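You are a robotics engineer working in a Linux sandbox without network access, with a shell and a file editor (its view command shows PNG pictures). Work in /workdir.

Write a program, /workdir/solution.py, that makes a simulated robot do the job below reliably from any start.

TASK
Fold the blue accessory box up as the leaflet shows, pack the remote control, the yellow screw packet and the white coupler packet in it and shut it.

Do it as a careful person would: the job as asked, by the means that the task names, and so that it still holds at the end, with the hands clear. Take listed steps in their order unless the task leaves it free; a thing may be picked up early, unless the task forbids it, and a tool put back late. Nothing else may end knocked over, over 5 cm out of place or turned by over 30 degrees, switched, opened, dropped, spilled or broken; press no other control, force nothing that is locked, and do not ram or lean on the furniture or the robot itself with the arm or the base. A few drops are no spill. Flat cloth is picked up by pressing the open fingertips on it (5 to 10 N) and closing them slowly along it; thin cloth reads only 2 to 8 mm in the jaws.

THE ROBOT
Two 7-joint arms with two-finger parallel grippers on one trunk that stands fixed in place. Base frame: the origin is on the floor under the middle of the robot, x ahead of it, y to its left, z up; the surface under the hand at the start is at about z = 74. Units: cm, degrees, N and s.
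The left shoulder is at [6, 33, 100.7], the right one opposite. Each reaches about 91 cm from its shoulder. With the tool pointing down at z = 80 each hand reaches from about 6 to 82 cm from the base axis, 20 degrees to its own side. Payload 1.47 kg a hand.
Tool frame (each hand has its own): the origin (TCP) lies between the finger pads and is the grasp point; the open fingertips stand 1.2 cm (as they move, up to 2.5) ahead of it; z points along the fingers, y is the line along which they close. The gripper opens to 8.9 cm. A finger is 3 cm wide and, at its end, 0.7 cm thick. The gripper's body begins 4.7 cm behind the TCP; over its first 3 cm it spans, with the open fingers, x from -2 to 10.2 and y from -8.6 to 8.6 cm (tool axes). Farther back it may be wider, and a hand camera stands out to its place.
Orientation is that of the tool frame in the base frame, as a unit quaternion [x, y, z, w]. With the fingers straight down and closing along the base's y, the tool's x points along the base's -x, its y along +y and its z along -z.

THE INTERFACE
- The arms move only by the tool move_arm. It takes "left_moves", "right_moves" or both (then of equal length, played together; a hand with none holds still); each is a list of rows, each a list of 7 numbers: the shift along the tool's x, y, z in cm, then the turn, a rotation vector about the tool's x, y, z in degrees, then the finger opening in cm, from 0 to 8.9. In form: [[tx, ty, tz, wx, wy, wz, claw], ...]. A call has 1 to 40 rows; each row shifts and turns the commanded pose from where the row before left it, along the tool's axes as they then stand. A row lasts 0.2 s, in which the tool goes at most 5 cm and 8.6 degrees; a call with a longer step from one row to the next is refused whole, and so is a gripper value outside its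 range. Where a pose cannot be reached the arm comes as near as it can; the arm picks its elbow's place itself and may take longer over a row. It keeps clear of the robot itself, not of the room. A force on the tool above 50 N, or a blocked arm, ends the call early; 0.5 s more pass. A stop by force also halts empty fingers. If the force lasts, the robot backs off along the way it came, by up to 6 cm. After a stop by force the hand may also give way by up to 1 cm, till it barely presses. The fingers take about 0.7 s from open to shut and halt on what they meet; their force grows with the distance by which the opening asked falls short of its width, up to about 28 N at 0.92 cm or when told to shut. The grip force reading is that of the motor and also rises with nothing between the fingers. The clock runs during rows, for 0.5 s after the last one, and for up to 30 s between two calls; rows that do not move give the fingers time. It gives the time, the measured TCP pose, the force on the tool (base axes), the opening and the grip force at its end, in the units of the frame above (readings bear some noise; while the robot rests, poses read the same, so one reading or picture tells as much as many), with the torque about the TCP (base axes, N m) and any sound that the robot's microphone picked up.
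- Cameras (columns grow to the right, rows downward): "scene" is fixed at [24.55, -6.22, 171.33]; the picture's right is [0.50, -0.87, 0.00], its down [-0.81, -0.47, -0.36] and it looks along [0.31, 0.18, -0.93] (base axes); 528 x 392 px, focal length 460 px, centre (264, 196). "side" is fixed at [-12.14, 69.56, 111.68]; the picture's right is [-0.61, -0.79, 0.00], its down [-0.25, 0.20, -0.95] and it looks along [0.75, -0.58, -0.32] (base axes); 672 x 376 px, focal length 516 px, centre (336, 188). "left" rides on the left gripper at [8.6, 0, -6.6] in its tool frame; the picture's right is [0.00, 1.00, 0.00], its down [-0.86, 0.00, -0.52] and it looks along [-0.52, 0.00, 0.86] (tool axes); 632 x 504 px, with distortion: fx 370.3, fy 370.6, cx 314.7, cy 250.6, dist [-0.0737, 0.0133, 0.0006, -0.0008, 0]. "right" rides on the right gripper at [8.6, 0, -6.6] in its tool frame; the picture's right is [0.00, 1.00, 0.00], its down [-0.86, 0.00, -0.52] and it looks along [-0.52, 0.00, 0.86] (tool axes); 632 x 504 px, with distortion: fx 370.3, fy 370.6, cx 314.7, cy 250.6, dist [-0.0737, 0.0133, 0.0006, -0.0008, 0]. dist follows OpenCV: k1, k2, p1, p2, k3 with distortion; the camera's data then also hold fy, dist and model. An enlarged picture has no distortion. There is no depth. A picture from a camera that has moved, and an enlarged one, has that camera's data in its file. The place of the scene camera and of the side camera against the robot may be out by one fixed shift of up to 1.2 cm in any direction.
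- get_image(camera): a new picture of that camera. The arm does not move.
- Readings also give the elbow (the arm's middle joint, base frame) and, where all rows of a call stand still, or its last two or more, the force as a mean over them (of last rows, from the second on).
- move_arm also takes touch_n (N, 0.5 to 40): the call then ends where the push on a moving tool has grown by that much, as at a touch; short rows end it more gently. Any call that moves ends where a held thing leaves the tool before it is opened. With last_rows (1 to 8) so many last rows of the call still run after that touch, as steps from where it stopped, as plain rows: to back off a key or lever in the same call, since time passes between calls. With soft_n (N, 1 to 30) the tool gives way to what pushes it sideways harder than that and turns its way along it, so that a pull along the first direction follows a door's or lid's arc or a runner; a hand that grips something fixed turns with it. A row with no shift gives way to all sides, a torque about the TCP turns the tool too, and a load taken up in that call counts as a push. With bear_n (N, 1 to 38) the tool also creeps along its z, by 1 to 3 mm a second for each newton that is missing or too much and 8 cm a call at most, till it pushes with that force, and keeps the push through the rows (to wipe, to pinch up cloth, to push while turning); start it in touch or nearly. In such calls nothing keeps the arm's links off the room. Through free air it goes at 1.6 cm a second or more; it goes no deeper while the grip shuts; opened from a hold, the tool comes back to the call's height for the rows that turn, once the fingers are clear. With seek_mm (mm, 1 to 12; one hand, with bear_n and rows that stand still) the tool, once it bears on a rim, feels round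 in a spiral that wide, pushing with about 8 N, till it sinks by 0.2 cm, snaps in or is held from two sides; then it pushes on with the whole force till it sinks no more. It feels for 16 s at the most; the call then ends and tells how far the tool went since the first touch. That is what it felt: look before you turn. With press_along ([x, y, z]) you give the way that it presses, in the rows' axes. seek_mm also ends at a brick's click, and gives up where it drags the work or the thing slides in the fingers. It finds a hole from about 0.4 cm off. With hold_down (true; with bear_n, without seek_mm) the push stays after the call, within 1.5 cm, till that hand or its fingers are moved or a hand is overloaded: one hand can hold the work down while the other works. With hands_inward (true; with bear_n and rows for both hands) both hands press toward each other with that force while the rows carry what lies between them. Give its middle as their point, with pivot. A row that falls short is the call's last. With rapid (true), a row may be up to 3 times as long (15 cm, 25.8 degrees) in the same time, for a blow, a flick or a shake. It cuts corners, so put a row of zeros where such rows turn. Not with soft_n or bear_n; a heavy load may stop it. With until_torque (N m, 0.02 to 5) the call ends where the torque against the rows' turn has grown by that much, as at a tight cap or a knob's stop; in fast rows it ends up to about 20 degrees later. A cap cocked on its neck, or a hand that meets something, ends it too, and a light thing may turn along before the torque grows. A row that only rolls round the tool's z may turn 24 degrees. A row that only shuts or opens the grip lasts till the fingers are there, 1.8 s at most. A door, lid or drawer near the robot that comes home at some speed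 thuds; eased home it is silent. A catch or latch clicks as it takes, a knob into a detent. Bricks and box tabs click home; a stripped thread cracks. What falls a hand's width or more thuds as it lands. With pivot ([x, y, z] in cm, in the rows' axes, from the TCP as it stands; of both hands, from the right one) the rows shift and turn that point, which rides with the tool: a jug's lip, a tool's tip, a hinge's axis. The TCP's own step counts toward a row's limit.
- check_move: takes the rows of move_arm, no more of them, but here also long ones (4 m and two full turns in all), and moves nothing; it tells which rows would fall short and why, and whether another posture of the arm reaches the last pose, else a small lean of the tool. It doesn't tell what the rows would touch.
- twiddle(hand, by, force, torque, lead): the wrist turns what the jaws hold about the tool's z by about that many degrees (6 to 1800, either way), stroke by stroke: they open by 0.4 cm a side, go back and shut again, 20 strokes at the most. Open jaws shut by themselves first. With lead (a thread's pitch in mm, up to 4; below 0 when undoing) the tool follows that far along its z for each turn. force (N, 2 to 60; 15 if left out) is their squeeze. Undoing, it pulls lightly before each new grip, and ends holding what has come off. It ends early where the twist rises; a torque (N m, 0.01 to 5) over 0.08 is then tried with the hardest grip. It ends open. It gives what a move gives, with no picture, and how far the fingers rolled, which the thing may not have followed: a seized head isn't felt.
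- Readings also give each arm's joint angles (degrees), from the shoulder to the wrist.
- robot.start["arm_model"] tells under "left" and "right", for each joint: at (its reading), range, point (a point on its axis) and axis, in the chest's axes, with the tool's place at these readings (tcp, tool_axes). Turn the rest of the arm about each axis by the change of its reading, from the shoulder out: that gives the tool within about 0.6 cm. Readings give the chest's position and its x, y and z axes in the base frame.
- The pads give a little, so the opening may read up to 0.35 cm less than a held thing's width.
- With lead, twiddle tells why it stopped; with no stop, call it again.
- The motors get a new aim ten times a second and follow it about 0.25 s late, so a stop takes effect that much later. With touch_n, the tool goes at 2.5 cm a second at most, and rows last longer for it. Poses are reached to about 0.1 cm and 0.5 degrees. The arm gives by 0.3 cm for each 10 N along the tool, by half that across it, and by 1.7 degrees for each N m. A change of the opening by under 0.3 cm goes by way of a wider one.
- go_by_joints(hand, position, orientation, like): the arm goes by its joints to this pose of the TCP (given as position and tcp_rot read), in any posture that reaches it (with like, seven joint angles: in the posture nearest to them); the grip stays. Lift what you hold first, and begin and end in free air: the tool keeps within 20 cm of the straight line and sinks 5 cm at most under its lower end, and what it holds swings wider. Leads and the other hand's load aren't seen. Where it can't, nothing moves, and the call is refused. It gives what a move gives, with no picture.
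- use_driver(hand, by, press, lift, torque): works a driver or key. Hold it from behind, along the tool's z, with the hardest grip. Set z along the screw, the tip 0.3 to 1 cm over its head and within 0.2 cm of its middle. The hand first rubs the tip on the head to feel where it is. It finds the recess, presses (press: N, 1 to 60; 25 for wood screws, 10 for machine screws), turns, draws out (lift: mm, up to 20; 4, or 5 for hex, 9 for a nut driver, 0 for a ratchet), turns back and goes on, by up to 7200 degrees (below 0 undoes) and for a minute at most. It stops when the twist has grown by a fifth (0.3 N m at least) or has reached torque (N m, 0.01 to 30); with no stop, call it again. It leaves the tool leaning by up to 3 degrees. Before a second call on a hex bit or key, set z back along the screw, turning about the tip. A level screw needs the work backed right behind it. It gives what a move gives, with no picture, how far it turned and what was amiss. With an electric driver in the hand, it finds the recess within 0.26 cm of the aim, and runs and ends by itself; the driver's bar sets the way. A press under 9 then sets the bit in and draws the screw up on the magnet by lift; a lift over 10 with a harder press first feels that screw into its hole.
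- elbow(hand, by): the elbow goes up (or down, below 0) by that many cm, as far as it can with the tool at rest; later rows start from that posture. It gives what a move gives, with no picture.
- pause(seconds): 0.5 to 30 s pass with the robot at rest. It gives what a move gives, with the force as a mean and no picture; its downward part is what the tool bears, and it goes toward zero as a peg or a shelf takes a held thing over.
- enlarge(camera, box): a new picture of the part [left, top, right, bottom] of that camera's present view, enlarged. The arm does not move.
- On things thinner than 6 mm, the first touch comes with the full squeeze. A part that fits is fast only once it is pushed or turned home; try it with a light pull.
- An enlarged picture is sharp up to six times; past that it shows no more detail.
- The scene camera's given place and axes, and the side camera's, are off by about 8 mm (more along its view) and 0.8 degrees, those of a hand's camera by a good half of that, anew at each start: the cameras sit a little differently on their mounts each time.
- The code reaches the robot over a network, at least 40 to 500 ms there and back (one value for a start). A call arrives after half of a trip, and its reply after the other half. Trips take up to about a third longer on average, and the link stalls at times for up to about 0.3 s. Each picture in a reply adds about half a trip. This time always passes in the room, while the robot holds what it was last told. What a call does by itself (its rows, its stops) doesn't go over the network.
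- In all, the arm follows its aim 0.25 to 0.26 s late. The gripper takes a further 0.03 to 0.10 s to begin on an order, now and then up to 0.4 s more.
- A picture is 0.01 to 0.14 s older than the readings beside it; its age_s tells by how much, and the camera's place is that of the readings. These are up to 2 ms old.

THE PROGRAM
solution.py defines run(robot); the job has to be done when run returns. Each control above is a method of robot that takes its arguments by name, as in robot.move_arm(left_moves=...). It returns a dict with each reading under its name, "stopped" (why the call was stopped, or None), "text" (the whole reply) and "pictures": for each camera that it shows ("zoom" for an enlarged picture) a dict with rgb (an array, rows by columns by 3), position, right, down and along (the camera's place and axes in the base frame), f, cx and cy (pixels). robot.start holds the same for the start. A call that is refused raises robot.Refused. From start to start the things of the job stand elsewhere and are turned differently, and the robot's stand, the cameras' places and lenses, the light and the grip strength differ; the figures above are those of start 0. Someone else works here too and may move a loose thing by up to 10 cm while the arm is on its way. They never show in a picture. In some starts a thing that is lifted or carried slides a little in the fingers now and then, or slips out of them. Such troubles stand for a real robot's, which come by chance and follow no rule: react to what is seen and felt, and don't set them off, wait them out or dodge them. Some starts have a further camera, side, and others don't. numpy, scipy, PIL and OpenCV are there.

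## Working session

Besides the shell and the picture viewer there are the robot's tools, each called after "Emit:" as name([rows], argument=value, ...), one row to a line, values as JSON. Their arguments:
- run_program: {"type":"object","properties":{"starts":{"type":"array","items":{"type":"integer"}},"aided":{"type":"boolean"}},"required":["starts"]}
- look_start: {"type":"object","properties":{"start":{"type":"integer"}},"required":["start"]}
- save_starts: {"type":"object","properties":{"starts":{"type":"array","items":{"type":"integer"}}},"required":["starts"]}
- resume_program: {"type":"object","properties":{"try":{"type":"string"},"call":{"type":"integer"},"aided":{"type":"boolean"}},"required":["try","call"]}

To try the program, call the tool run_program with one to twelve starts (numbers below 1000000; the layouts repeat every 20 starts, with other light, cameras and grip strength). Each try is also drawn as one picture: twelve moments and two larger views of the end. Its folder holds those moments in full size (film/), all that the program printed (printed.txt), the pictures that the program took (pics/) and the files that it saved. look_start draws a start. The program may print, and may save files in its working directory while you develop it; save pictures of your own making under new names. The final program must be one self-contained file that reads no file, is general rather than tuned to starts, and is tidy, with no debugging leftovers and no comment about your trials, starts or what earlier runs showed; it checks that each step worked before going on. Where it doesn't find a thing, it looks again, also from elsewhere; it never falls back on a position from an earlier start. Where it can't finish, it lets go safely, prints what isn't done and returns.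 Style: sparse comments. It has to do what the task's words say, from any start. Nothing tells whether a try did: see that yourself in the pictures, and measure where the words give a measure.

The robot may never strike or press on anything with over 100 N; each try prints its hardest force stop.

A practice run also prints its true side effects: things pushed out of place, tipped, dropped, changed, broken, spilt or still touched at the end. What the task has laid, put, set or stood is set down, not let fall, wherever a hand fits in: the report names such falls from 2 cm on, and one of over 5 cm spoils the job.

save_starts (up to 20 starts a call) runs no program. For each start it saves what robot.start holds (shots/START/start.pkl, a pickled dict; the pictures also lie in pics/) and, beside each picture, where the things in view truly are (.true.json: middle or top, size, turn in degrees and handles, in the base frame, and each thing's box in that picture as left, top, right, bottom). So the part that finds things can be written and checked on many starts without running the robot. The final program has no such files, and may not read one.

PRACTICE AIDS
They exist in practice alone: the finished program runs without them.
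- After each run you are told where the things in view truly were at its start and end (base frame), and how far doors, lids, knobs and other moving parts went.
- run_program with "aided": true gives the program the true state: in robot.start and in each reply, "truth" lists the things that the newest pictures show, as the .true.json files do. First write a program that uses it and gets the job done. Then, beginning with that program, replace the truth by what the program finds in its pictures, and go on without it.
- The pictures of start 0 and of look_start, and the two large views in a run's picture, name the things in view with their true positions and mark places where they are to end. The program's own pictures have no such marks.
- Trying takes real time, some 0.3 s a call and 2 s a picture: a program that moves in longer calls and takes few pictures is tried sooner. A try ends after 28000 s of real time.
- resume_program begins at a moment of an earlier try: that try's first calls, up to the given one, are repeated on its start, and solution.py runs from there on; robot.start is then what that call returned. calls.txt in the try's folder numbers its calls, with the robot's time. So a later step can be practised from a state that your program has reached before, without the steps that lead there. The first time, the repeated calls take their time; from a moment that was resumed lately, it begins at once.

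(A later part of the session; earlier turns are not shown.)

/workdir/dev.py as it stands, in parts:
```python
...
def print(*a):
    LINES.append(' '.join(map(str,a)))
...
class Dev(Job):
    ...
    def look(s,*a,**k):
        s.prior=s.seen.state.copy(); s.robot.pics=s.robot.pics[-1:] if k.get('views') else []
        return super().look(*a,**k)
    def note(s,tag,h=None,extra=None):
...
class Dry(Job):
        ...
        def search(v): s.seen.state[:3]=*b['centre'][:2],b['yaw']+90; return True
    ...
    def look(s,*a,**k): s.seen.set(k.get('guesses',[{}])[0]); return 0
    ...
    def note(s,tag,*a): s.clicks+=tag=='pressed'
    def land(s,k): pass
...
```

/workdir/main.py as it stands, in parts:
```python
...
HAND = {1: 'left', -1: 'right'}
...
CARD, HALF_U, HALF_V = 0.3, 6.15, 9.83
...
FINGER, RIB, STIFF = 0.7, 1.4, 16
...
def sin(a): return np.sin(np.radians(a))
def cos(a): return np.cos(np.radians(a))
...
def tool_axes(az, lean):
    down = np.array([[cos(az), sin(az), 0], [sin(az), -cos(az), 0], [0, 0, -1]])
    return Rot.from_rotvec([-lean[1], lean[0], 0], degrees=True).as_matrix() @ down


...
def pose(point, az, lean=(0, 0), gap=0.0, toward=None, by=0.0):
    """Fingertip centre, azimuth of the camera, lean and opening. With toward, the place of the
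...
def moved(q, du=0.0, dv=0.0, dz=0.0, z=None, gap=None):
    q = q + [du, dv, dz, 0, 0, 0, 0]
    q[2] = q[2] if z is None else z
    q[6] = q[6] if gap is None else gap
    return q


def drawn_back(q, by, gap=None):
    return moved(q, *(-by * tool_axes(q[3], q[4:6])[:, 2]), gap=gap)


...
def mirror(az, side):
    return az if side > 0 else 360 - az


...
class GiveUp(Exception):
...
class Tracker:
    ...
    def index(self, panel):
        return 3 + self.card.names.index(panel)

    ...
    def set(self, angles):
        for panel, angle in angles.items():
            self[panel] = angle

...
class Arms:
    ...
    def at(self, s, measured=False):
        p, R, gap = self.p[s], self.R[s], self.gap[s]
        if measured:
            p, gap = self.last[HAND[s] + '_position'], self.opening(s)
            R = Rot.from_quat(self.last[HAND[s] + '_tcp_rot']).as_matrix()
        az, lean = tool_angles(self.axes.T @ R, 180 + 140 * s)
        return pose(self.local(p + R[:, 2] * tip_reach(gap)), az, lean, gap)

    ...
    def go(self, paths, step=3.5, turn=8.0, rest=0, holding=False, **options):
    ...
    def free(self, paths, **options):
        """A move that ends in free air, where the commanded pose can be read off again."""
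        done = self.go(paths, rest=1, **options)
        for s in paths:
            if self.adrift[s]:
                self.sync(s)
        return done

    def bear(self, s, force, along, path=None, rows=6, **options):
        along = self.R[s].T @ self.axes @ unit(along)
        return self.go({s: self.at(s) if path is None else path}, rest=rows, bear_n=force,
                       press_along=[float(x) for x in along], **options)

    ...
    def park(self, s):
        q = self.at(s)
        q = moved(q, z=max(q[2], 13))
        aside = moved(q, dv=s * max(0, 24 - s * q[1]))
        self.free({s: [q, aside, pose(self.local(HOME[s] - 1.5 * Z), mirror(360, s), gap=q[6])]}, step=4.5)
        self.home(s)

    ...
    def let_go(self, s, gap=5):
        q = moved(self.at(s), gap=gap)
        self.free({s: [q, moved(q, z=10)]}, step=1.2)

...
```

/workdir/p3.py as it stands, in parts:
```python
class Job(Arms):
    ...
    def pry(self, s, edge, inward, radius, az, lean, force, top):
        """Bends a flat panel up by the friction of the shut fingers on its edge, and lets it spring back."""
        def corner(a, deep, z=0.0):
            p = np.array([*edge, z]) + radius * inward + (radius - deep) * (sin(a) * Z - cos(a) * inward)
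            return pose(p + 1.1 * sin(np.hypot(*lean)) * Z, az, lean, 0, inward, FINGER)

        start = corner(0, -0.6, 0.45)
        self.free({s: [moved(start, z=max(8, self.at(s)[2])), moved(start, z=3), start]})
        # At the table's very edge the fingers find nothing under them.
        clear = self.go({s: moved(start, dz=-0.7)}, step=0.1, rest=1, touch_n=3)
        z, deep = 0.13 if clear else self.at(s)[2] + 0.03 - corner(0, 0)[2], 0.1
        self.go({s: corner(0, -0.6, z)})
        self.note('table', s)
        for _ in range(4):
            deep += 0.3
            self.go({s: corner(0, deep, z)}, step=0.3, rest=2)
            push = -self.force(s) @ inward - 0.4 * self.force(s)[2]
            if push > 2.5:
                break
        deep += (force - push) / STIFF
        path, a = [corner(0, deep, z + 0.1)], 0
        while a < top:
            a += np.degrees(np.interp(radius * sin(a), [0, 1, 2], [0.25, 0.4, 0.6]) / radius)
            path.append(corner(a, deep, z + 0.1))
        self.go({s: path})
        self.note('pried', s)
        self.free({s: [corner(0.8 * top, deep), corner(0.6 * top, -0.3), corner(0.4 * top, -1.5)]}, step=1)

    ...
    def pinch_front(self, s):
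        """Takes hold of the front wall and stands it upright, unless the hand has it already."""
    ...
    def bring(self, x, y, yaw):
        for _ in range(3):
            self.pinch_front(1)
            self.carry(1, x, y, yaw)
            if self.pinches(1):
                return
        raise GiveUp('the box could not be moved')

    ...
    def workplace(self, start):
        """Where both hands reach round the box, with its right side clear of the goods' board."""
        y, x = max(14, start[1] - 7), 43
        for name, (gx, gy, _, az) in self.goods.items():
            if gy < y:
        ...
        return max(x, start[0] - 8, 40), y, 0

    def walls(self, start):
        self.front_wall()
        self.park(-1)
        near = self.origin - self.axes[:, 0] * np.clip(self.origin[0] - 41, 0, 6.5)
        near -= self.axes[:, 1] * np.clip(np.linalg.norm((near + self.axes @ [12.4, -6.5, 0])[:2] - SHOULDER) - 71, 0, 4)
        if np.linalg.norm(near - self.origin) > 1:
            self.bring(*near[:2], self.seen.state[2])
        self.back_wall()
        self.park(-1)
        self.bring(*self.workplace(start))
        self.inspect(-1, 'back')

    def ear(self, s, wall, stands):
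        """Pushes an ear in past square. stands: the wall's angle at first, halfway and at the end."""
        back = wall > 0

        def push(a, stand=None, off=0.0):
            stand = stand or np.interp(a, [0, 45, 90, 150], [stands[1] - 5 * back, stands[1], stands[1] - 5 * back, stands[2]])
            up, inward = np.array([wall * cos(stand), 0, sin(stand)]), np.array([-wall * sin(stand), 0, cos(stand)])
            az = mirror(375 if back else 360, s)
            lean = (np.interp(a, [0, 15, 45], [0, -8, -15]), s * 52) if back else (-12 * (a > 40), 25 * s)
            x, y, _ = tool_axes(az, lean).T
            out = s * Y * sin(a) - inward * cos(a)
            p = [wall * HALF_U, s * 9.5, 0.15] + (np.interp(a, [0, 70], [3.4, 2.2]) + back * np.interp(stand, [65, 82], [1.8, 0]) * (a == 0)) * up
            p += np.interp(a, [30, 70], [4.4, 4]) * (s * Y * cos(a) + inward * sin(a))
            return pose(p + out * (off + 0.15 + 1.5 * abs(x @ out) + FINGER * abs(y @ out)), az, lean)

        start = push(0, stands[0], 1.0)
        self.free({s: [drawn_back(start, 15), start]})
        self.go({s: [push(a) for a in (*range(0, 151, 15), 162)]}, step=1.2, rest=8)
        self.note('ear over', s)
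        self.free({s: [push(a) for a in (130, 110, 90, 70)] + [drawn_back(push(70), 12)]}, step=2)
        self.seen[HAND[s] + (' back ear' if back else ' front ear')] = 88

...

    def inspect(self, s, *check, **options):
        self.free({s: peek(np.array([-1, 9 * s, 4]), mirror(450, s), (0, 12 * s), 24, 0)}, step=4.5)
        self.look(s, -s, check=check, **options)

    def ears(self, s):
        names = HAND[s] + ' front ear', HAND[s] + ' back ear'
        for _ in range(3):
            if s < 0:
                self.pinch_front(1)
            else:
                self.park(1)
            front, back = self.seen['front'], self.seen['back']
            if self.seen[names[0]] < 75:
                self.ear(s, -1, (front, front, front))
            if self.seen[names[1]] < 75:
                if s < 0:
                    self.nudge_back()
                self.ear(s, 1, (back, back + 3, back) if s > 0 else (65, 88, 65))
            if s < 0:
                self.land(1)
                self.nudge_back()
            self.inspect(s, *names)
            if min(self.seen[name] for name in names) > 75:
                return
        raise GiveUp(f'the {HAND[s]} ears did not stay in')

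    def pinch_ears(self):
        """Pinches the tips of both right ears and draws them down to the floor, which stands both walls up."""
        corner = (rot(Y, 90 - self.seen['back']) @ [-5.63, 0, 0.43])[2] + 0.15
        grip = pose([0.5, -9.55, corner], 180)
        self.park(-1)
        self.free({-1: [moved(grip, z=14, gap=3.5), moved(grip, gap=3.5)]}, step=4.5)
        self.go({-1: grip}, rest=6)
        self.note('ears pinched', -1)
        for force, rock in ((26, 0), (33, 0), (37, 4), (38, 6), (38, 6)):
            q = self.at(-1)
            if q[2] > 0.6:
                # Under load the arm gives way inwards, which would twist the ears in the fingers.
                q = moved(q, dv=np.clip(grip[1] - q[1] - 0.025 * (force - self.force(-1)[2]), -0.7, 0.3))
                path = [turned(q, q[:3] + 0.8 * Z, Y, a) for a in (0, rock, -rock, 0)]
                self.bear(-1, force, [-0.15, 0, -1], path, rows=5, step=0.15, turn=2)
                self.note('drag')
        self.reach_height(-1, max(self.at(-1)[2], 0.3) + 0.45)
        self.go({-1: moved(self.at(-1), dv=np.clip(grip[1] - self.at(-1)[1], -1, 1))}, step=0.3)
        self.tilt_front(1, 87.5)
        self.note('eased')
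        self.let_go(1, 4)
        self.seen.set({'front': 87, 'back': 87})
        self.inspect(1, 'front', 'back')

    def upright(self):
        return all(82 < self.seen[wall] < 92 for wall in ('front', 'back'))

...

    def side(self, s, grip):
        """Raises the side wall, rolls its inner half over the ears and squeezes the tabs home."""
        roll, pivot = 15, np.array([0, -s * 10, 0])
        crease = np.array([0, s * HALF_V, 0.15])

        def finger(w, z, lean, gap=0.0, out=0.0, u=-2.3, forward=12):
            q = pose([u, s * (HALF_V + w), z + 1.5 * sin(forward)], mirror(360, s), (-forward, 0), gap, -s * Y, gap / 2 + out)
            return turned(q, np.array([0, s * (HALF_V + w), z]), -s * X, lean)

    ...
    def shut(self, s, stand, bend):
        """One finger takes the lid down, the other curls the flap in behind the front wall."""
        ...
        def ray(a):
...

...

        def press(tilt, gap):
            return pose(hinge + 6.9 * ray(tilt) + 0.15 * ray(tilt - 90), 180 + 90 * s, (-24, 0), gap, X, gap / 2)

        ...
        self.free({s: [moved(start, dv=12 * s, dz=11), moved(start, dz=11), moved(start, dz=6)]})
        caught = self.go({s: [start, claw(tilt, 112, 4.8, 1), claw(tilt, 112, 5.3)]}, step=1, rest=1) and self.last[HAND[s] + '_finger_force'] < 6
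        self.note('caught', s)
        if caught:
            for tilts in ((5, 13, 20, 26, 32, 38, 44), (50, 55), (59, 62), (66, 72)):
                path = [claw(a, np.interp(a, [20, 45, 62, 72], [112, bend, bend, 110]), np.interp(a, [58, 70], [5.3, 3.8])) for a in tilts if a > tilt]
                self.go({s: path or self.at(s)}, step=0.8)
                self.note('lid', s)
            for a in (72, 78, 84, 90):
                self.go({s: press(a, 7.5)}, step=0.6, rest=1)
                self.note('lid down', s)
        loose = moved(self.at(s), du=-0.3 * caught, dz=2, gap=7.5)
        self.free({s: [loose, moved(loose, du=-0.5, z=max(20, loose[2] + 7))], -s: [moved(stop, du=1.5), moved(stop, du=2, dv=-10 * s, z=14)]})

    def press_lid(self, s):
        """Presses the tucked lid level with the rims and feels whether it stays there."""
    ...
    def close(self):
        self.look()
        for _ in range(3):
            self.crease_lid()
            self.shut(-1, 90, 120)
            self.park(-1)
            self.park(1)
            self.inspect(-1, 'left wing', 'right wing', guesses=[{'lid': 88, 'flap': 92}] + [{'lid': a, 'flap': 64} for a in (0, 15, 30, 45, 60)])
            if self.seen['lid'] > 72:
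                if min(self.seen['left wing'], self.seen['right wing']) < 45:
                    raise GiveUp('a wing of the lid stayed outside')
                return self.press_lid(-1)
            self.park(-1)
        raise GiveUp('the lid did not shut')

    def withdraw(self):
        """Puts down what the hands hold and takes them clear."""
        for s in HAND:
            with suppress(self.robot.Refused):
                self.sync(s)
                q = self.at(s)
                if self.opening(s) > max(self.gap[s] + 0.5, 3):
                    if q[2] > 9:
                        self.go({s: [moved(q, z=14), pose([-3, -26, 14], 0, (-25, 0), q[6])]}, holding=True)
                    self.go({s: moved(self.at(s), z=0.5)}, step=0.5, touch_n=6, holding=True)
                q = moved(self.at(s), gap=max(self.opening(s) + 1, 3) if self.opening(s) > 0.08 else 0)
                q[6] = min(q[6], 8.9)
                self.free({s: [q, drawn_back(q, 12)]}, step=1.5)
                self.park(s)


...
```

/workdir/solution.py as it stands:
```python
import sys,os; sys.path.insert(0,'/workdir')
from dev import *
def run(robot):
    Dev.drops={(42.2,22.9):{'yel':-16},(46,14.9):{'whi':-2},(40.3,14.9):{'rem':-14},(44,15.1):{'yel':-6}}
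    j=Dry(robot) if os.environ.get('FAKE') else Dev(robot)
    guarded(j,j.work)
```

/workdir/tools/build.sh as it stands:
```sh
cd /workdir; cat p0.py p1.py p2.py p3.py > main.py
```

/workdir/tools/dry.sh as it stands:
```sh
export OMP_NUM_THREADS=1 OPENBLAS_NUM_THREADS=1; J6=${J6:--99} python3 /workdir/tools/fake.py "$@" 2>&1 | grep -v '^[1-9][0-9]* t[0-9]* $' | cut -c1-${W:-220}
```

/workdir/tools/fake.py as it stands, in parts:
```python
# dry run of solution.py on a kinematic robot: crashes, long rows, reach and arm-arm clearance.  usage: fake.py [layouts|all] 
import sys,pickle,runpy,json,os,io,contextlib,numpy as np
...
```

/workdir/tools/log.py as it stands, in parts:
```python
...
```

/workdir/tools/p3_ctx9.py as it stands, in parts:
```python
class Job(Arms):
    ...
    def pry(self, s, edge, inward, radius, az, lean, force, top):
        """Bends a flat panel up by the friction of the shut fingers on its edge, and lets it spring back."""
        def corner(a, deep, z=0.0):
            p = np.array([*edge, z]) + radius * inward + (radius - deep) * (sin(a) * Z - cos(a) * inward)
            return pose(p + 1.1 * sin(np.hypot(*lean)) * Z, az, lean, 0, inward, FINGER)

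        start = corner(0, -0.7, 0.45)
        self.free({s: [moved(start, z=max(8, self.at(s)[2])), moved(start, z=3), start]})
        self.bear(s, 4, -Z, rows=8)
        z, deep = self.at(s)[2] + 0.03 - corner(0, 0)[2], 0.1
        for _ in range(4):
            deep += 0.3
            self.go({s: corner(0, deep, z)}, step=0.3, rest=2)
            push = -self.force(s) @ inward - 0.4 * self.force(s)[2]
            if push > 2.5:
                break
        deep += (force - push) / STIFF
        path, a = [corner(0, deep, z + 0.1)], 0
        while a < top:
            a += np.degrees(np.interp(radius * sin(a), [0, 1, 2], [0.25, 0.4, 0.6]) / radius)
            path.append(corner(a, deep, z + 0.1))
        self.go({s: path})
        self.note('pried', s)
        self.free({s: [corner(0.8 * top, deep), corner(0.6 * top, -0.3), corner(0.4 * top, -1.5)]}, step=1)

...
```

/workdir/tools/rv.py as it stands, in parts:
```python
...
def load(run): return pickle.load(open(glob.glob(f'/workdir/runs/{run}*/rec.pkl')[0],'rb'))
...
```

```bash
cd /workdir && echo "== 17"; awk -F'[][]' '$2>=205 || /^   >> [23][0-9][0-9]/ || /GIVE|TEST/' runs/050_start17/dbg.txt | cut -c1-200;  echo "== 16"; grep -A7 TEST runs/050_start16/dbg.txt | cut -c1-200; echo "== 15";  grep -A9 TEST runs/050_start15/dbg.txt | cut -c1-200; echo "== 4"; grep -B2 -A3 "limit" runs/050_start4/dbg.txt | cut -c1-200; grep -h "table:" runs/050*/dbg.txt | cut -c1-70
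```

```text
== 17
[208] found: rem e[-0.2  0.1  0.  -0.5]
[211] gripped: r[ 14.  -27.    2.4] F[-0.  0.  0.] g4.00 26N 
   >> 213 heard: thud
TEST DROP remote control -14
[215] stowed: rem NONE[39.7  2.5 74.  -2. ]
[218] goods: rem e[-0.3  0.   1.   0.5]
[223] look: [42.4 16.6 -0.7] sh[0.9 0.6] e[-0.1   0.1  -0.66]
[225] pinched: l[-6.1  3.   3.5] F[-1.  0.  2.] g0.30 25N 
[236] look: [42.3 25.5 -0.6] sh[0.9] e[-0.06  0.07 -0.64]
[238] found: rem e[-0.2  0.   0.   0.5]
[241] gripped: r[ -2.7 -23.    1.3] F[-0.  0. -0.] g4.01 26N  box[ 0.1 -0.1  0.6]
[245] look: [42.4 25.5 -0.6] sh[0.7 0.7] e[-0.03  0.06 -0.57]
[245] held: rem [-0.13 -0.18  8.87] az-1 e[-0.4 -0.1 -0.4 -0.6]
[247] down: r[ 1.  -0.   1.5] F[-1.  1.  0.] g4.01 26N  box[ 0.7  0.  -0.4]
[251] look: [43.1 25.5 -1.3] sh[0.9] e[-0.02  0.   -0.33]
[254] look: [43.1 25.5 -1.2] sh[0.8 0.5] e[-0.02  0.03 -0.24]
[256] pinched: l[-6.1  3.1  3.5] F[-1.  0.  3.] g0.28 25N 
[265] flap held: r[ 8.7 -4.5 23.5] F[-0. -0. -0.] g0.28 25N 
[271] wing over: r[ 7.1 -5.2 14.5] F[-1. -1.  0.] g1.39 1N rlw=166 l=-4 tf=56 box[0. 0. 1.]
[281] look: [42.9 15.  -2.6] sh[0.6 0.8 0.1] e[-0.21  0.15 -0.58] tf=55.9/56 rlw=89.9/89
[286] look: [42.9 15.  -2.7] sh[0.6 0.8] e[-0.21  0.15 -0.69]
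[288] pinched: r[-6.2 -3.   3.4] F[-0. -0.  2.] g0.25 26N 
[294] wing over: l[ 6.4  5.3 14.5] F[-1.  2. -0.] g1.38 1N llw=164
[304] look: [42.7 15.  -3.2] sh[0.8 0.5 0. ] e[-0.13  0.06 -0.19] tf=55.5/55 llw=88.3/88
[307] backed: l[7.8 7.  5.5] F[ 0. -1. -0.] g0.01  box[ 0.1 -0.1  1.2]
[309] caught: r[ 4.3 -2.  17.8] F[-1. -1.  3.] g5.10 0N tf=110 l=6 box[ 0.  -0.1  1.2]
[310] lid: r[-1.1 -1.9 11.8] F[0. 0. 4.] g5.65 4N tf=119 l=41 bw=91 box[ 0.1 -0.1  1.2]
[311] lid: r[-1.5 -2.  10. ] F[-2. -1.  2.] g5.99 2N l=54 box[ 0.2 -0.2  1.2]
[312] lid: r[-1.5 -2.   9.5] F[0. 0. 4.] g5.92 5N l=58 box[ 0.2 -0.2  1.2]
[313] lid: r[-2.5 -1.9  8.6] F[1. 1. 3.] g5.66 4N l=66
[314] lid down: r[-3.5 -1.9  8.5] F[ 2. -0.  5.] g7.67 2N tf=103 fw=84
[315] lid down: r[-3.8 -1.9  8. ] F[1. 0. 7.] g7.79 6N l=70 box[-0.7 -0.1  0.2]
[316] lid down: r[-4.  -1.9  7.5] F[-1. -1. 10.] g7.86 7N tf=99 l=76 box[-0.7 -0.1  0.2]
[317] lid down: r[-4.2 -1.9  7. ] F[-3. -2. 13.] g8.00 10N l=82 box[-0.7 -0.1  0.2]
   >> 318 stopped in row 3 (right hand): the held thing left the tool
[327] look: [42.2 14.9 -3.5] sh[0.7 0.8 0.2] e[-0.2   0.14 -0.45] l=70.8/66 tf=100.6/101 llw=67.1/89! rlw=89.7/89
GIVEUP the front wall could not be gripped
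== 16
TEST DROP white coupler packet -2
[210] stowed: whi [-0.61 -1.93  0.3 ] az0 e[ 0.   0.2  0.  -0.5]
[212] found: whi e[-0.   0.2 -0.3 -0.5]
[215] gripped: r[-0.6 -2.1  1. ] F[-0.  0. -0.] g4.16 21N 
[219] look: [42.4 16.9  0.2] sh[0.6 0.5] e[0.04 0.2  0.19]
[219] held: whi [-0.28 -2.33  9.22] az1 e[-0.3  0.3 -0.5  0.2] tilt1
[221] down: r[ 0.7 -2.5  1. ] F[1. 1. 2.] g4.16 21N  box[-0.  -0.4  0.8]
[229] found: rem e[0.1 0.2 0.  0.5]
== 15
TEST DROP yellow screw packet -16
[184] stowed: yel NONE[40.   8.5 74.   1. ]
[187] goods: yel e[0.1 0.1 1.  0.5]
[192] look: [42.4 24.5  1. ] sh[0.8 0.6] e[-0.04  0.01  0.97]
[194] pinched: l[-6.   3.   3.5] F[-0.  0.  2.] g0.29 25N fw=89
[205] look: [42.3 31.6  0.4] sh[0.8] e[0.01 0.02 0.35]
[207] found: yel e[0.2 0.  0.  0.5]
[210] gripped: r[ -2.2 -23.    1.1] F[-0. -0.  0.] g4.59 27N 
[214] look: [42.3 31.6  0.4] sh[0.7 0.8] e[ 0.05 -0.    0.44]
[216] pinched: l[-6.1  3.1  3.4] F[-0.  0.  1.] g0.26 25N 
== 4
[104] drag: l[-6.   2.9  3.8] F[4. 1. 1.] g0.24 23N r[ 0.6 -9.4  2.4] F[-5. -1. 26.] g0.28 23N fw=91 bw=68
[105] drag: l[-6.   2.9  3.8] F[ 5. -2. -0.] g0.37 23N r[ 0.4 -9.6  1.4] F[-4. -0. 30.] g0.28 24N fw=92 bw=80 box[0.  0.  1.2]
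   >> 106 stopped in row 3 (right hand): the force on the tool passed its limit at 50 N (the readings are from after the stop)
[106] drag: l[-6.   2.8  3.8] F[-1.  0.  1.] g0.26 23N r[ 0.2 -9.7  0.3] F[0. 1. 0.] g0.28 23N fw=90 bw=91
[110] eased: l[-6.1  2.9  4. ] F[-2.  2.  4.] g0.29 23N r[ 0.3 -9.5  0.8] F[ 1. -3.  1.] g0.28 23N fw=89
[115] look: [40.3 14.3 -0.1] sh[0.5 0.4 0.5] e[ 0.01  0.18 -0.13] fw=87.7/89 bw=89.9/90 rbe=83.3/90
[28] table: r[-14.7  -7.1   0.4] F[ 0. -0. -1.] g0.00 
[28] table: r[-14.6  -7.    0.4] F[-0. -0. -0.] g0.02  box[-0.   0.  -
[28] table: r[-14.6  -6.9   0.5] F[-0.  0. -0.] g0.01 
[28] table: r[-14.7  -7.    0.4] F[-0. -1. -0.] g0.00  box[ 0.1 -0.   
[28] table: r[-14.9  -6.9   0.6] F[-0. -0.  0.] g0.00  box[-0.1  0.  -
[48] table: r[-14.7  -7.    0.4] F[-0.  0. -0.] g0.00 
[28] table: r[-14.8  -7.    0.4] F[-0.  0.  0.] g0.00 
[48] table: r[-14.8  -7.1   0.4] F[-6. -3.  2.] g0.00 
[28] table: r[-14.6  -7.1   0.4] F[-0. -0. -0.] g0.00 
[28] table: r[-14.7  -7.1   0.4] F[ 0. -0.  0.] g0.00 
[28] table: r[-14.7  -7.    0.4] F[ 0.  1. -0.] g0.00 
[48] table: r[-14.7  -7.    0.4] F[ 0.  0. -0.] g0.00 
```

```bash
cd /workdir && for k in 3 4 15 19 6 11; do echo "== $k"; grep -E "table:|pried|front over" runs/050_start$k/dbg.txt | cut -c1-110; done; python tools/log.py 050_start19 25 32 | cut -c1-150;  python tools/log.py 050_start3 26 31 | cut -c1-150; python tools/log.py 050_start17 316 327 | cut -c1-220; for r in runs/049_start{1,8,10,13} runs/050_start{4,6,7,11,15,16}; do grep -A5 "lid down" $r/dbg.txt | grep -E "look|felt" | head -2 | cut -c1-150; done
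```

```text
== 3
[28] table: r[-14.8  -7.    0.4] F[-0.  0.  0.] g0.00 
[30] pried: r[-11.   -7.1   5.5] F[ 0. -0.  1.] g0.00 fw=10
[48] table: r[-14.8  -7.1   0.4] F[-6. -3.  2.] g0.00 
[50] pried: r[-11.2  -6.9   6. ] F[ 1. -0.  0.] g0.00 fw=18
[55] front over: r[-4.7 -6.9  5. ] F[-3. -1. -0.] g0.00 fw=117
== 4
[28] table: r[-14.6  -7.1   0.4] F[-0. -0. -0.] g0.00 
[30] pried: r[-11.5  -7.    5.5] F[-11.  -2.   5.] g0.00 fw=45
[35] front over: r[-4.5 -7.   5. ] F[-3.  0. -0.] g0.00 fw=116
== 15
[28] table: r[-14.6  -7.    0.4] F[-0. -0. -0.] g0.02  box[-0.   0.  -0.8]
[30] pried: r[-11.6  -7.    5.7] F[-10.  -4.   6.] g0.02 fw=47 box[-0.   0.  -0.8]
[35] front over: r[-4.7 -7.   4.9] F[-3. -1.  1.] g0.02 fw=116 box[-0.   0.  -0.8]
== 19
[28] table: r[-14.9  -6.9   0.6] F[-0. -0.  0.] g0.00  box[-0.1  0.  -1. ]
[30] pried: r[-10.9  -6.9   5.7] F[ 0. -0.  0.] g0.00 fw=2
[48] table: r[-14.7  -7.    0.4] F[-0.  0. -0.] g0.00 
[50] pried: r[-11.5  -7.    5.6] F[-14.  -5.  10.] g0.00 fw=49
[55] front over: r[-4.9 -6.9  5. ] F[-3. -0. -0.] g0.00 fw=115 box[-0.1  0.  -0.6]
== 6
[28] table: r[-14.7  -7.1   0.4] F[ 0. -0.  0.] g0.00 
[30] pried: r[-11.4  -7.1   5.7] F[-11.  -5.   8.] g0.00 fw=48
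[35] front over: r[-4.5 -7.1  4.8] F[-4.  0. -0.] g0.00 fw=118
== 11
[28] table: r[-14.7  -7.1   0.4] F[ 0. -0. -1.] g0.00 
[30] pried: r[-11.6  -7.1   5.6] F[-14.  -5.   8.] g0.00 fw=47
[35] front over: r[-4.6 -6.8  4.9] F[-4. -0. -0.] g0.00 fw=117
26 t58 move  r*6[31.5  4.  77.1] F[ 0. -1.  1.] g0.0 
27 t60 move  r*8[31.6  4.1 76.8] F[ 1. -1.  2.] g0.0 
28 t61 move  r*1[31.5  4.2 77. ] F[-0. -0.  0.] g0.0 
29 t63 move  r*6[32.2  4.3 76.8] F[-6. -2.  1.] g0.0 
30 t66 move  r*14[35.3  5.1 82.1] F[ 0. -0.  0.] g0.0  blu=[44.  15.1 74.1 14.   0. ] fw=2
31 t68 move  r*7[31.1  4.1 79.9] F[ 0. -1. -0.] g0.0 
26 t61 move  r*6[22.9  7.1 77. ] F[ 1. -1. -0.] g0.0 
27 t62 move  r*8[23.   6.9 76.7] F[-0. -0. -0.] g0.0 stopped in row 4 (right hand): the force on the tool changed
28 t63 move  r*1[22.7  6.9 76.7] F[-0.  0.  0.] g0.0 
29 t65 move  r*6[23.2  7.  76.8] F[-6. -2.  2.] g0.0 
30 t68 move  r*14[26.2  7.8 81.9] F[ 0. -0.  1.] g0.0  fw=10
31 t71 move  r*7[22.2  6.7 79.7] F[-1.  0.  0.] g0.0 
316 t782 move  r*3[37.9 13.3 82.9] F[-1. -1. 10.] g7.9  tf=99 l=76
317 t783 move  r*3[37.8 13.3 82.3] F[-4. -2. 13.] g8.0  l=82
318 t784 move  l*6[53.  24.  82.3] F[0. 2. 1.] g0.0 r*6[37.4 13.4 84.7] F[-0.  0.  4.] g7.5 stopped in row 3 (right hand): the held thing left the tool; blu=[42.4 14.9 74.1 -3.   0. ] rem=[42.7 14.8 75.1 -3.   0. ] yel=[
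319 t786 move  l*5[53.7 32.6 89.5] F[ 0. -1.  0.] g0.0 r*5[36.9 12.9 95.1] F[ 0. -1.  0.] g7.5  whi=[42.5  9.4 75.1  0.   0. ] l=66
320 t791 move  r*22[ 39.8 -30.  103.2] F[ 0. -0. -0.] g7.5 
321 t793 go_b  r*0[ 40. -30. 103.] F[-0. -1. -0.] g7.5 
322 t796 move  l*10[ 38.1  45.8 104.1] F[-1.  0.  0.] g0.0 
323 t796 go_b  l*0[ 38.  46. 103.] F[-0.  0.  0.] g0.0 
324 t800 move  r*15[40.9  1.8 92.7] F[-1.  0.  0.] g0.0 
[288] look: [41.9 13.7  1.9] sh[0.4 0.5 0. ] e[0.02 0.05 0.89] l=75.2/72 tf=100.7/100
[290] lid felt: r[-3.6  0.   8. ] F[-0.  0.  1.] g0.03 l=87 tf=92 box[-0.  -0.1 -0.9]
[301] look: [41.6 14.5 -2.8] sh[0.4 0.6 0.1] e[-0.13  0.15  0.15] l=81.6/80 tf=96.5/96
[303] lid felt: r[-3.9 -0.1  7.7] F[-0.  0.  1.] g0.00 l=88 tf=91
[317] look: [39.8 14.4 -1.1] sh[0.1 0.6 0.2] e[ 0.11  0.2  -0.15] l=82.8/82 tf=96.5/95 lwt=83.0/89
[319] lid felt: r[-3.7  0.   7.8] F[ 0. -0.  1.] g0.01 l=88 tf=91
[338] look: [42.2 13.9  0.7] sh[0.2 0.6 0.5] e[-0.07  0.05 -0.34] l=82.6/82 tf=96.3/95
[340] lid felt: r[-3.6 -0.   7.7] F[0. 0. 1.] g0.00 l=88 tf=91
[330] look: [38.8 16.   0.5] sh[0.7 0.8 0.4] e[-0.09  0.05 -0.46] l=44.4/44 tf=69.4/69 llw=89.9/88 rlw=88.6/88 riw=97.0/92
[353] look: [38.1 15.5  0.9] sh[0.5 0.9 0.3] e[-0.11  0.03 -0.13] l=81.2/82 tf=97.2/95 llw=89.9/nan rlw=88.6/89 riw=97.0/92
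[300] look: [42.1 15.  -2.3] sh[0.7 0.9 0.1] e[ 0.01  0.23 -0.3 ] l=81.8/80 tf=96.9/96 llw=88.4/nan lwt=83.0/92 rlw=90.1/89
[302] lid felt: r[-4.  -0.1  7.9] F[-0.  0.  1.] g0.00 l=87 tf=92
[320] look: [42.4 14.5 -1.8] sh[0.5 0.8 0.2] e[-0.12  0.09  0.19] fw=92.7/84! l=78.1/75 tf=92.5/99 llw=87.9/89 rlw=90.8/90 riw=97.0/92
[322] lid felt: r[-3.6  0.   7.9] F[-1.  0.  1.] g0.00 l=87 tf=92
[326] look: [41.3 14.6 -1.8] sh[0.9 0.7 0.6] e[-0.   -0.09  0.2 ] l=80.3/78 tf=101.8/98 llw=89.7/nan lwt=83.0/88 rlw=92.7/89
[328] lid felt: r[-3.9  0.   7.9] F[-0. -0.  1.] g0.01 l=87 tf=92
[380] look: [42.2 15.  -0.8] sh[1.  0.8 0.8] e[0.15 0.06 0.22] l=76.6/76 tf=101.7/98 llw=75.7/89! rlw=75.8/90!
[382] lid felt: r[-3.9  0.1  7.9] F[ 0. -0.  2.] g0.00 l=87 tf=92
[315] look: [42.6 16.3  1.3] sh[0.3 0.6 0.8] e[0.07 0.05 0.27] l=72.0/66 tf=99.6/101 llw=57.4/89! rlw=89.7/89
[317] lid felt: r[-3.5  0.1  8.1] F[-0.  0.  1.] g0.01 l=86 tf=92
```

```bash
cd /workdir && python - <<'E'
import pickle,glob,numpy as np
for f in sorted(glob.glob('runs/04[89]*/log.pkl'))+sorted(glob.glob('runs/050*/log.pkl')):
    L=pickle.load(open(f,'rb')); o=''
    for i,e in enumerate(L[1:],1):
        if e[1].get('bear_n')==4 or (e[1].get('touch_n')==3 and e[3]<90):
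            j=i+1+('touch_n' in e[1])
            while len(L[j][1]['right_moves'])<10: j+=1
            o+=f" | z{e[2]['right_position'][2]:.2f} push z{L[j-1][2]['right_position'][2]:.2f} F{np.round(L[j-1][2]['right_ft_force']).astype(int)} n{j-i} fw{L[j][4].get('fw',-1):.0f} F{np.round(L[j][2]['right_ft_force']).astype(int)}"
    print(f[5:-8],o[:210])
E
grep -B9 -A1 "l=44.4" runs/050_start4/dbg.txt | cut -c1-150; grep -E "caught|backed" runs/050*/dbg.txt runs/049*/dbg.txt | grep caught | cut -c6-130
```

```text
048_start0  | z76.72 push z76.75 F[-6  0  4] n2 fw44 F[-13  -5   7]
048_start12  | z76.74 push z76.74 F[-8 -1  7] n3 fw42 F[-14   0   8]
048_start14  | z76.72 push z76.72 F[-8 -5  8] n2 fw44 F[-13  -8   9]
048_start18  | z75.45 push z75.33 F[-12  -4   4] n2 fw53 F[-7 -1  3]
048_start2  | z76.75 push z76.74 F[-8  0  6] n2 fw45 F[-14  -5  10]
048_start5  | z76.75 push z76.73 F[-7 -5  6] n3 fw42 F[-13 -10   9]
048_start7  | z76.74 push z76.73 F[-6 -1  6] n2 fw43 F[-13  -4   7]
048_start9  | z76.72 push z76.73 F[-6  0  7] n2 fw43 F[-14  -4   8]
049_start1  | z76.73 push z76.73 F[-9 -1  6] n2 fw44 F[-13  -5   7]
049_start10  | z76.75 push z76.73 F[-7 -3  7] n2 fw44 F[-13  -8  10]
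049_start11  | z76.75 push z76.72 F[-7 -2  5] n2 fw43 F[-13  -6   8]
049_start13  | z76.72 push z76.72 F[-7  0  7] n2 fw44 F[-12  -1   8]
049_start3  | z76.73 push z76.73 F[-8 -2  7] n2 fw44 F[-13  -6   9]
049_start4  | z75.71 push z75.76 F[-15  -1   2] n2 fw0 F[0 0 0] | z75.66 push z75.67 F[-17  -3   9] n2 fw0 F[0 0 0] | z75.65 push z75.67 F[-19  -2   7] n2 fw0 F[0 0 0] | z75.67 push z75.66 F[-17  -2   7] n2 fw0 F[ 0  0 -1
049_start6  | z75.73 push z75.71 F[-13  -9   6] n2 fw50 F[-9 -9  9]
049_start8  | z76.74 push z76.72 F[-7 -2  6] n3 fw41 F[-16  -7   8]
050_start11  | z76.76 push z76.73 F[-6 -3  3] n3 fw47 F[-13  -6   8]
050_start15  | z76.71 push z76.77 F[-7  0  2] n3 fw47 F[-10  -2   6]
050_start16  | z76.54 push z76.85 F[-5  1  0] n3 fw46 F[-10  -2   6]
050_start17  | z76.74 push z76.72 F[-7 -2  4] n4 fw43 F[-11  -3   6]
050_start19  | z76.75 push z76.83 F[-6 -2  1] n3 fw2 F[0 0 0] | z76.74 push z76.73 F[-6  0  2] n3 fw49 F[-12  -8  10]
050_start3  | z76.74 push z76.79 F[-6 -2  2] n3 fw10 F[0 0 1] | z76.75 push z76.74 F[-18 -13  11] n3 fw18 F[1 0 0]
050_start4  | z76.73 push z76.76 F[-4  0  3] n3 fw45 F[-11  -2   5]
050_start6  | z76.39 push z76.74 F[-4 -3  2] n3 fw48 F[-10  -8   8]
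050_start7  | z76.74 push z76.72 F[-4 -1  0] n3 fw2 F[-1  0 -1] | z76.75 push z76.73 F[-4  0  1] n3 fw47 F[-13  -7   8]
[313] caught: r[ 3.9 -2.  17.5] F[-0.  1.  3.] g5.12 1N tf=112 l=6
[314] lid: r[-1.1 -2.  11.6] F[-1.  1.  4.] g5.47 4N tf=121 l=42 bw=91
[315] lid: r[-1.5 -2.  10. ] F[2. 1. 4.] g6.04 6N tf=117 l=54
[316] lid: r[-1.7 -2.   9.3] F[-1.  0.  5.] g5.93 4N l=60
[317] lid: r[-2.5 -2.   8.5] F[ 2. -0.  5.] g5.25 9N tf=122 l=68
[318] lid down: r[-3.7 -2.1  8.2] F[2. 0. 5.] g7.36 2N tf=114 fw=84 box[-1.3 -0.2  0.2]
[319] lid down: r[-3.9 -2.   7.4] F[ 2. -1.  7.] g7.38 0N l=73 tf=117 box[-2.4 -0.1  0.2]
[320] lid down: r[-3.9 -2.   7.1] F[ 3. -1. 10.] g7.40 0N tf=120 box[-2.7 -0.1  0.2]
[321] lid down: r[-3.7 -2.   6.8] F[ 4. -4. 17.] g7.47 2N l=76 box[-2.8 -0.1  0.2]
[330] look: [38.8 16.   0.5] sh[0.7 0.8 0.4] e[-0.09  0.05 -0.46] l=44.4/44 tf=69.4/69 llw=89.9/88 rlw=88.6/88 riw=97.0/92
[333] backed: l[7.8 7.1 5.6] F[-0.  0. -1.] g0.02 
050_start11/dbg.txt:[307] caught: r[ 4.2 -1.9 18.1] F[-1. -1.  4.] g5.18 1N tf=106 l=6
050_start15/dbg.txt:[362] caught: r[ 4.  -2.  17.8] F[-0.  2.  3.] g5.14 1N tf=109 l=7
050_start16/dbg.txt:[296] caught: r[ 4.1 -1.9 18.1] F[-0.  2.  3.] g5.20 1N tf=107 l=6
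050_start17/dbg.txt:[309] caught: r[ 4.3 -2.  17.8] F[-1. -1.  3.] g5.10 0N tf=110 l=6 box[ 0.  -0.1  1.2]
050_start4/dbg.txt:[313] caught: r[ 3.9 -2.  17.5] F[-0.  1.  3.] g5.12 1N tf=112 l=6
050_start4/dbg.txt:[335] caught: r[-1.6 -2.  11.8] F[-1. -2.  2.] g5.91 2N tf=101 l=59 box[0.8 0.1 3.5]
050_start6/dbg.txt:[281] caught: r[ 4.2 -2.  18. ] F[-2.  0.  3.] g5.13 0N tf=108 l=6
050_start7/dbg.txt:[302] caught: r[ 4.3 -2.  17.7] F[-1.  1.  4.] g5.11 0N tf=111 l=6
049_start1/dbg.txt:[270] caught: r[ 4.4 -2.  17.8] F[-1.  0.  4.] g5.12 1N tf=111 l=7
049_start10/dbg.txt:[299] caught: r[ 4.4 -2.1 17.9] F[-1.  1.  4.] g5.10 0N tf=109 l=5
049_start11/dbg.txt:[275] caught: r[ 5.2 -1.9 18.5] F[-1.  1.  4.] g5.21 1N tf=106 l=5
049_start13/dbg.txt:[320] caught: r[ 4.  -1.9 17.9] F[-0. -0.  3.] g5.14 1N tf=108 l=6
049_start8/dbg.txt:[283] caught: r[ 3.9 -2.  17.8] F[-0.  0.  4.] g5.12 1N tf=108 l=6
```

```bash
cd /workdir
python - <<'E'
def sub(f,a,b):
    s=open(f).read(); assert s.count(a)==1,(f,a,s.count(a)); open(f,'w').write(s.replace(a,b))
def block(f,start,end,b):
    s=open(f).read(); i=s.index(start); j=s.index(end,i); open(f,'w').write(s[:i]+b+s[j:])
block('p3.py',"        start = corner(0, -0.6, 0.45)","        for _ in range(4):\n            deep += 0.3",'''        start = corner(0, -0.7, 0.45)
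        self.free({s: [moved(start, z=max(8, self.at(s)[2])), moved(start, z=3), start]})
        self.bear(s, 4, -Z, rows=8)
        z, deep = self.at(s)[2] + 0.03 - corner(0, 0)[2], 0.1
        # The blank may lie so near the table's edge that the fingers find nothing under them.
        if z < -0.2:
            z = 0.0
            self.go({s: [corner(0, -0.8, 0.3), corner(0, -0.1, 0.3), corner(0, 0, z)]}, step=0.3)
        self.note('table', s)
''')
block('p3.py',"    def ear(self","    def inspect(",'''    def ear(self, s, wall):
        """Pushes an ear in past square. The back wall is not held, and rises and sinks with the push."""
        back = wall > 0

        def push(a, off=0.0):
            stand = 65 if off and back else np.interp(a, [0, 45, 90, 150], [83, 88, 83, 65]) if back else 90
            up, inward = np.array([wall * cos(stand), 0, sin(stand)]), np.array([-wall * sin(stand), 0, cos(stand)])
            az = mirror(375 if back else 360, s)
            lean = (np.interp(a, [0, 15, 45], [0, -8, -15]), s * 52) if back else (-12 * (a > 40), 25 * s)
            x, y, _ = tool_axes(az, lean).T
            out = s * Y * sin(a) - inward * cos(a)
            p = [wall * HALF_U, s * 9.5, 0.15] + (np.interp(a, [0, 70], [3.4, 2.2]) + 1.8 * off * back) * up
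            p += np.interp(a, [30, 70], [4.4, 4]) * (s * Y * cos(a) + inward * sin(a))
            return pose(p + out * (off + 0.15 + 1.5 * abs(x @ out) + FINGER * abs(y @ out)), az, lean)

        self.free({s: [drawn_back(push(0, 1), 15), push(0, 1)]})
        self.go({s: [push(a) for a in (*range(0, 151, 15), 162)]}, step=1.2, rest=8)
        self.note('ear over', s)
        self.free({s: [push(a) for a in (130, 110, 90, 70)] + [drawn_back(push(70), 12)]}, step=2)
        self.seen[HAND[s] + (' back ear' if back else ' front ear')] = 88

    def nudge_back(self, s):
        """Lifts the back wall by the lid; it stays as far up as its crease lets it."""
        def behind(a, v=11.5):
            p = [HALF_U, s * v, 0.15] + 12.5 * (X * cos(a) + Z * sin(a)) + 1.7 * (X * sin(a) - Z * cos(a))
            return pose(p, mirror(360, s), (8, 50 * s))
        self.free({s: [behind(60, 21), behind(48, 21), behind(48)]})
        self.go({s: [behind(a) for a in (60, 70, 80, 88, 94)]}, step=1.5, rest=6)
        self.free({s: [behind(84), behind(72), behind(62), behind(62, 22)]}, step=1)
        self.note('nudge off', s)
        self.seen['back'] = 72

''')
block('p3.py',"    def ears(self","    def pinch_ears(",'''    def ears(self, s):
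        names = HAND[s] + ' front ear', HAND[s] + ' back ear'
        for _ in range(3):
            self.pinch_front(-s)
            if self.seen[names[0]] < 75:
                self.ear(s, -1)
            if self.seen[names[1]] < 75:
                self.nudge_back(s)
                self.ear(s, 1)
            self.land(-s)
            self.nudge_back(s)
            self.inspect(s, *names)
            if min(self.seen[name] for name in names) > 75:
                return self.park(s)
        raise GiveUp(f'the {HAND[s]} ears did not stay in')

''')
sub('p3.py',"""        grip = pose([0.5, -9.55, corner], 180)
        self.park(-1)
""","""        grip = pose([0.5, -9.55, corner], 180)
""")
block('p3.py',"    def upright(self","    def side(",'''    def hands_off(self, s):
        self.let_go(s, 4)
        self.park(s)
        self.park(-s)
        self.look(check=['front', 'back'])

    def stand_walls(self):
        self.hands_off(1)
        self.ears(1)
        for _ in range(4):
            self.hands_off(-1)
            self.ears(-1)
            self.pinch_ears()
            if all(82 < self.seen[wall] < 92 for wall in ('front', 'back')):
                return self.at(-1)
        raise GiveUp('the front and back walls could not be stood upright')

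''')
sub('p3.py',"""        self.bring(*self.workplace(start))
        self.inspect(-1, 'back')
""","""        self.bring(*self.workplace(start))
""")
sub('p3.py',"""        def press(tilt, gap):
            return pose(hinge + 6.9 * ray(tilt) + 0.15 * ray(tilt - 90), 180 + 90 * s, (-24, 0), gap, X, gap / 2)""","""        def press(tilt, lean, gap=7.5):
            return pose(hinge + 6.9 * ray(tilt) + 0.15 * ray(tilt - 90), 180 + 90 * s, (-lean, 0), gap, X, gap / 2)""")
sub('p3.py',"""            for a in (72, 78, 84, 90):
                self.go({s: press(a, 7.5)}, step=0.6, rest=1)
""","""            for p in (press(71, 8, 5.9), press(72, 8), press(78, 16), press(84, 24), press(90, 24)):
                self.go({s: p}, step=0.6, rest=1)
""")
block('p3.py',"            self.inspect(-1, 'left wing', 'right wing', guesses","    def withdraw(",'''            self.inspect(-1, guesses=[{'lid': a, 'flap': 96} for a in (82, 68)] + [{'lid': a, 'flap': 64} for a in (0, 15, 30, 45, 60)])
            if self.seen['lid'] > 60 and self.seen['flap'] > 84:
                break
            self.park(-1)
        else:
            raise GiveUp('the lid did not shut')
        self.press_lid(-1)
        self.seen.set({'lid': 87, 'flap': 92, 'left wing': 89, 'right wing': 89})
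        self.look(check=['left wing', 'right wing'])
        if min(self.seen[panel] for panel in ('lid', 'left wing', 'right wing')) < 45:
            raise GiveUp('the lid or one of its wings stayed out')

''')
s=open('dev.py').read(); open('dev.py','w').write(s)
sub('solution.py',"    Dev.drops={(42.2,22.9):{'yel':-16},(46,14.9):{'whi':-2},(40.3,14.9):{'rem':-14},(44,15.1):{'yel':-6}}\n","")
E
sh tools/build.sh; W=260 sh tools/dry.sh all; python - <<'E'
import re,glob,numpy as np
M=[]
for f in glob.glob('/workdir/runs/0[45]*/dbg.txt'):
    if int(f.split('/')[-2][:3])<48: continue
    for l in open(f):
        m=re.search(r'look:.*sh\[(.*?)\]',l)
        if m: M.append((max(map(float,m[1].split())),'OFF' in l,f.split('/')[-2],l[:5]))
print(len(M),'valid lows',sorted(x for x in M if not x[1])[:14]); print('off',[x[0] for x in M if x[1]])
E
```

```text
0 t688 
2 t688 side:906 ljump25
8 t696 front_wall:659 0.9 wrist/wrist
12 t691 front_wall:659 1.0 wrist/wrist
14 t689 side:906 ljump25
15 t704 front_wall:659 1.1 wrist/wrist
490 valid lows [(0.4, False, '048_start9', '[325]'), (0.5, False, '048_start18', '[344]'), (0.5, False, '048_start5', '[20] '), (0.5, False, '048_start7', '[297]'), (0.5, False, '048_start9', '[83] '), (0.5, False, '049_start1', '[288]'), (0.5, False, '049_start11', '[170]'), (0.5, False, '049_start8', '[20] '), (0.5, False, '050_start4', '[115]'), (0.6, False, '048_start0', '[295]'), (0.6, False, '048_start0', '[79] '), (0.6, False, '048_start12', '[163]'), (0.6, False, '048_start12', '[172]'), (0.6, False, '048_start12', '[20] ')]
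off [0.6, 0.4, 0.2, 0.2, 0.5, 0.1, 0.1, 0.3, 0.2, 0.2]
```

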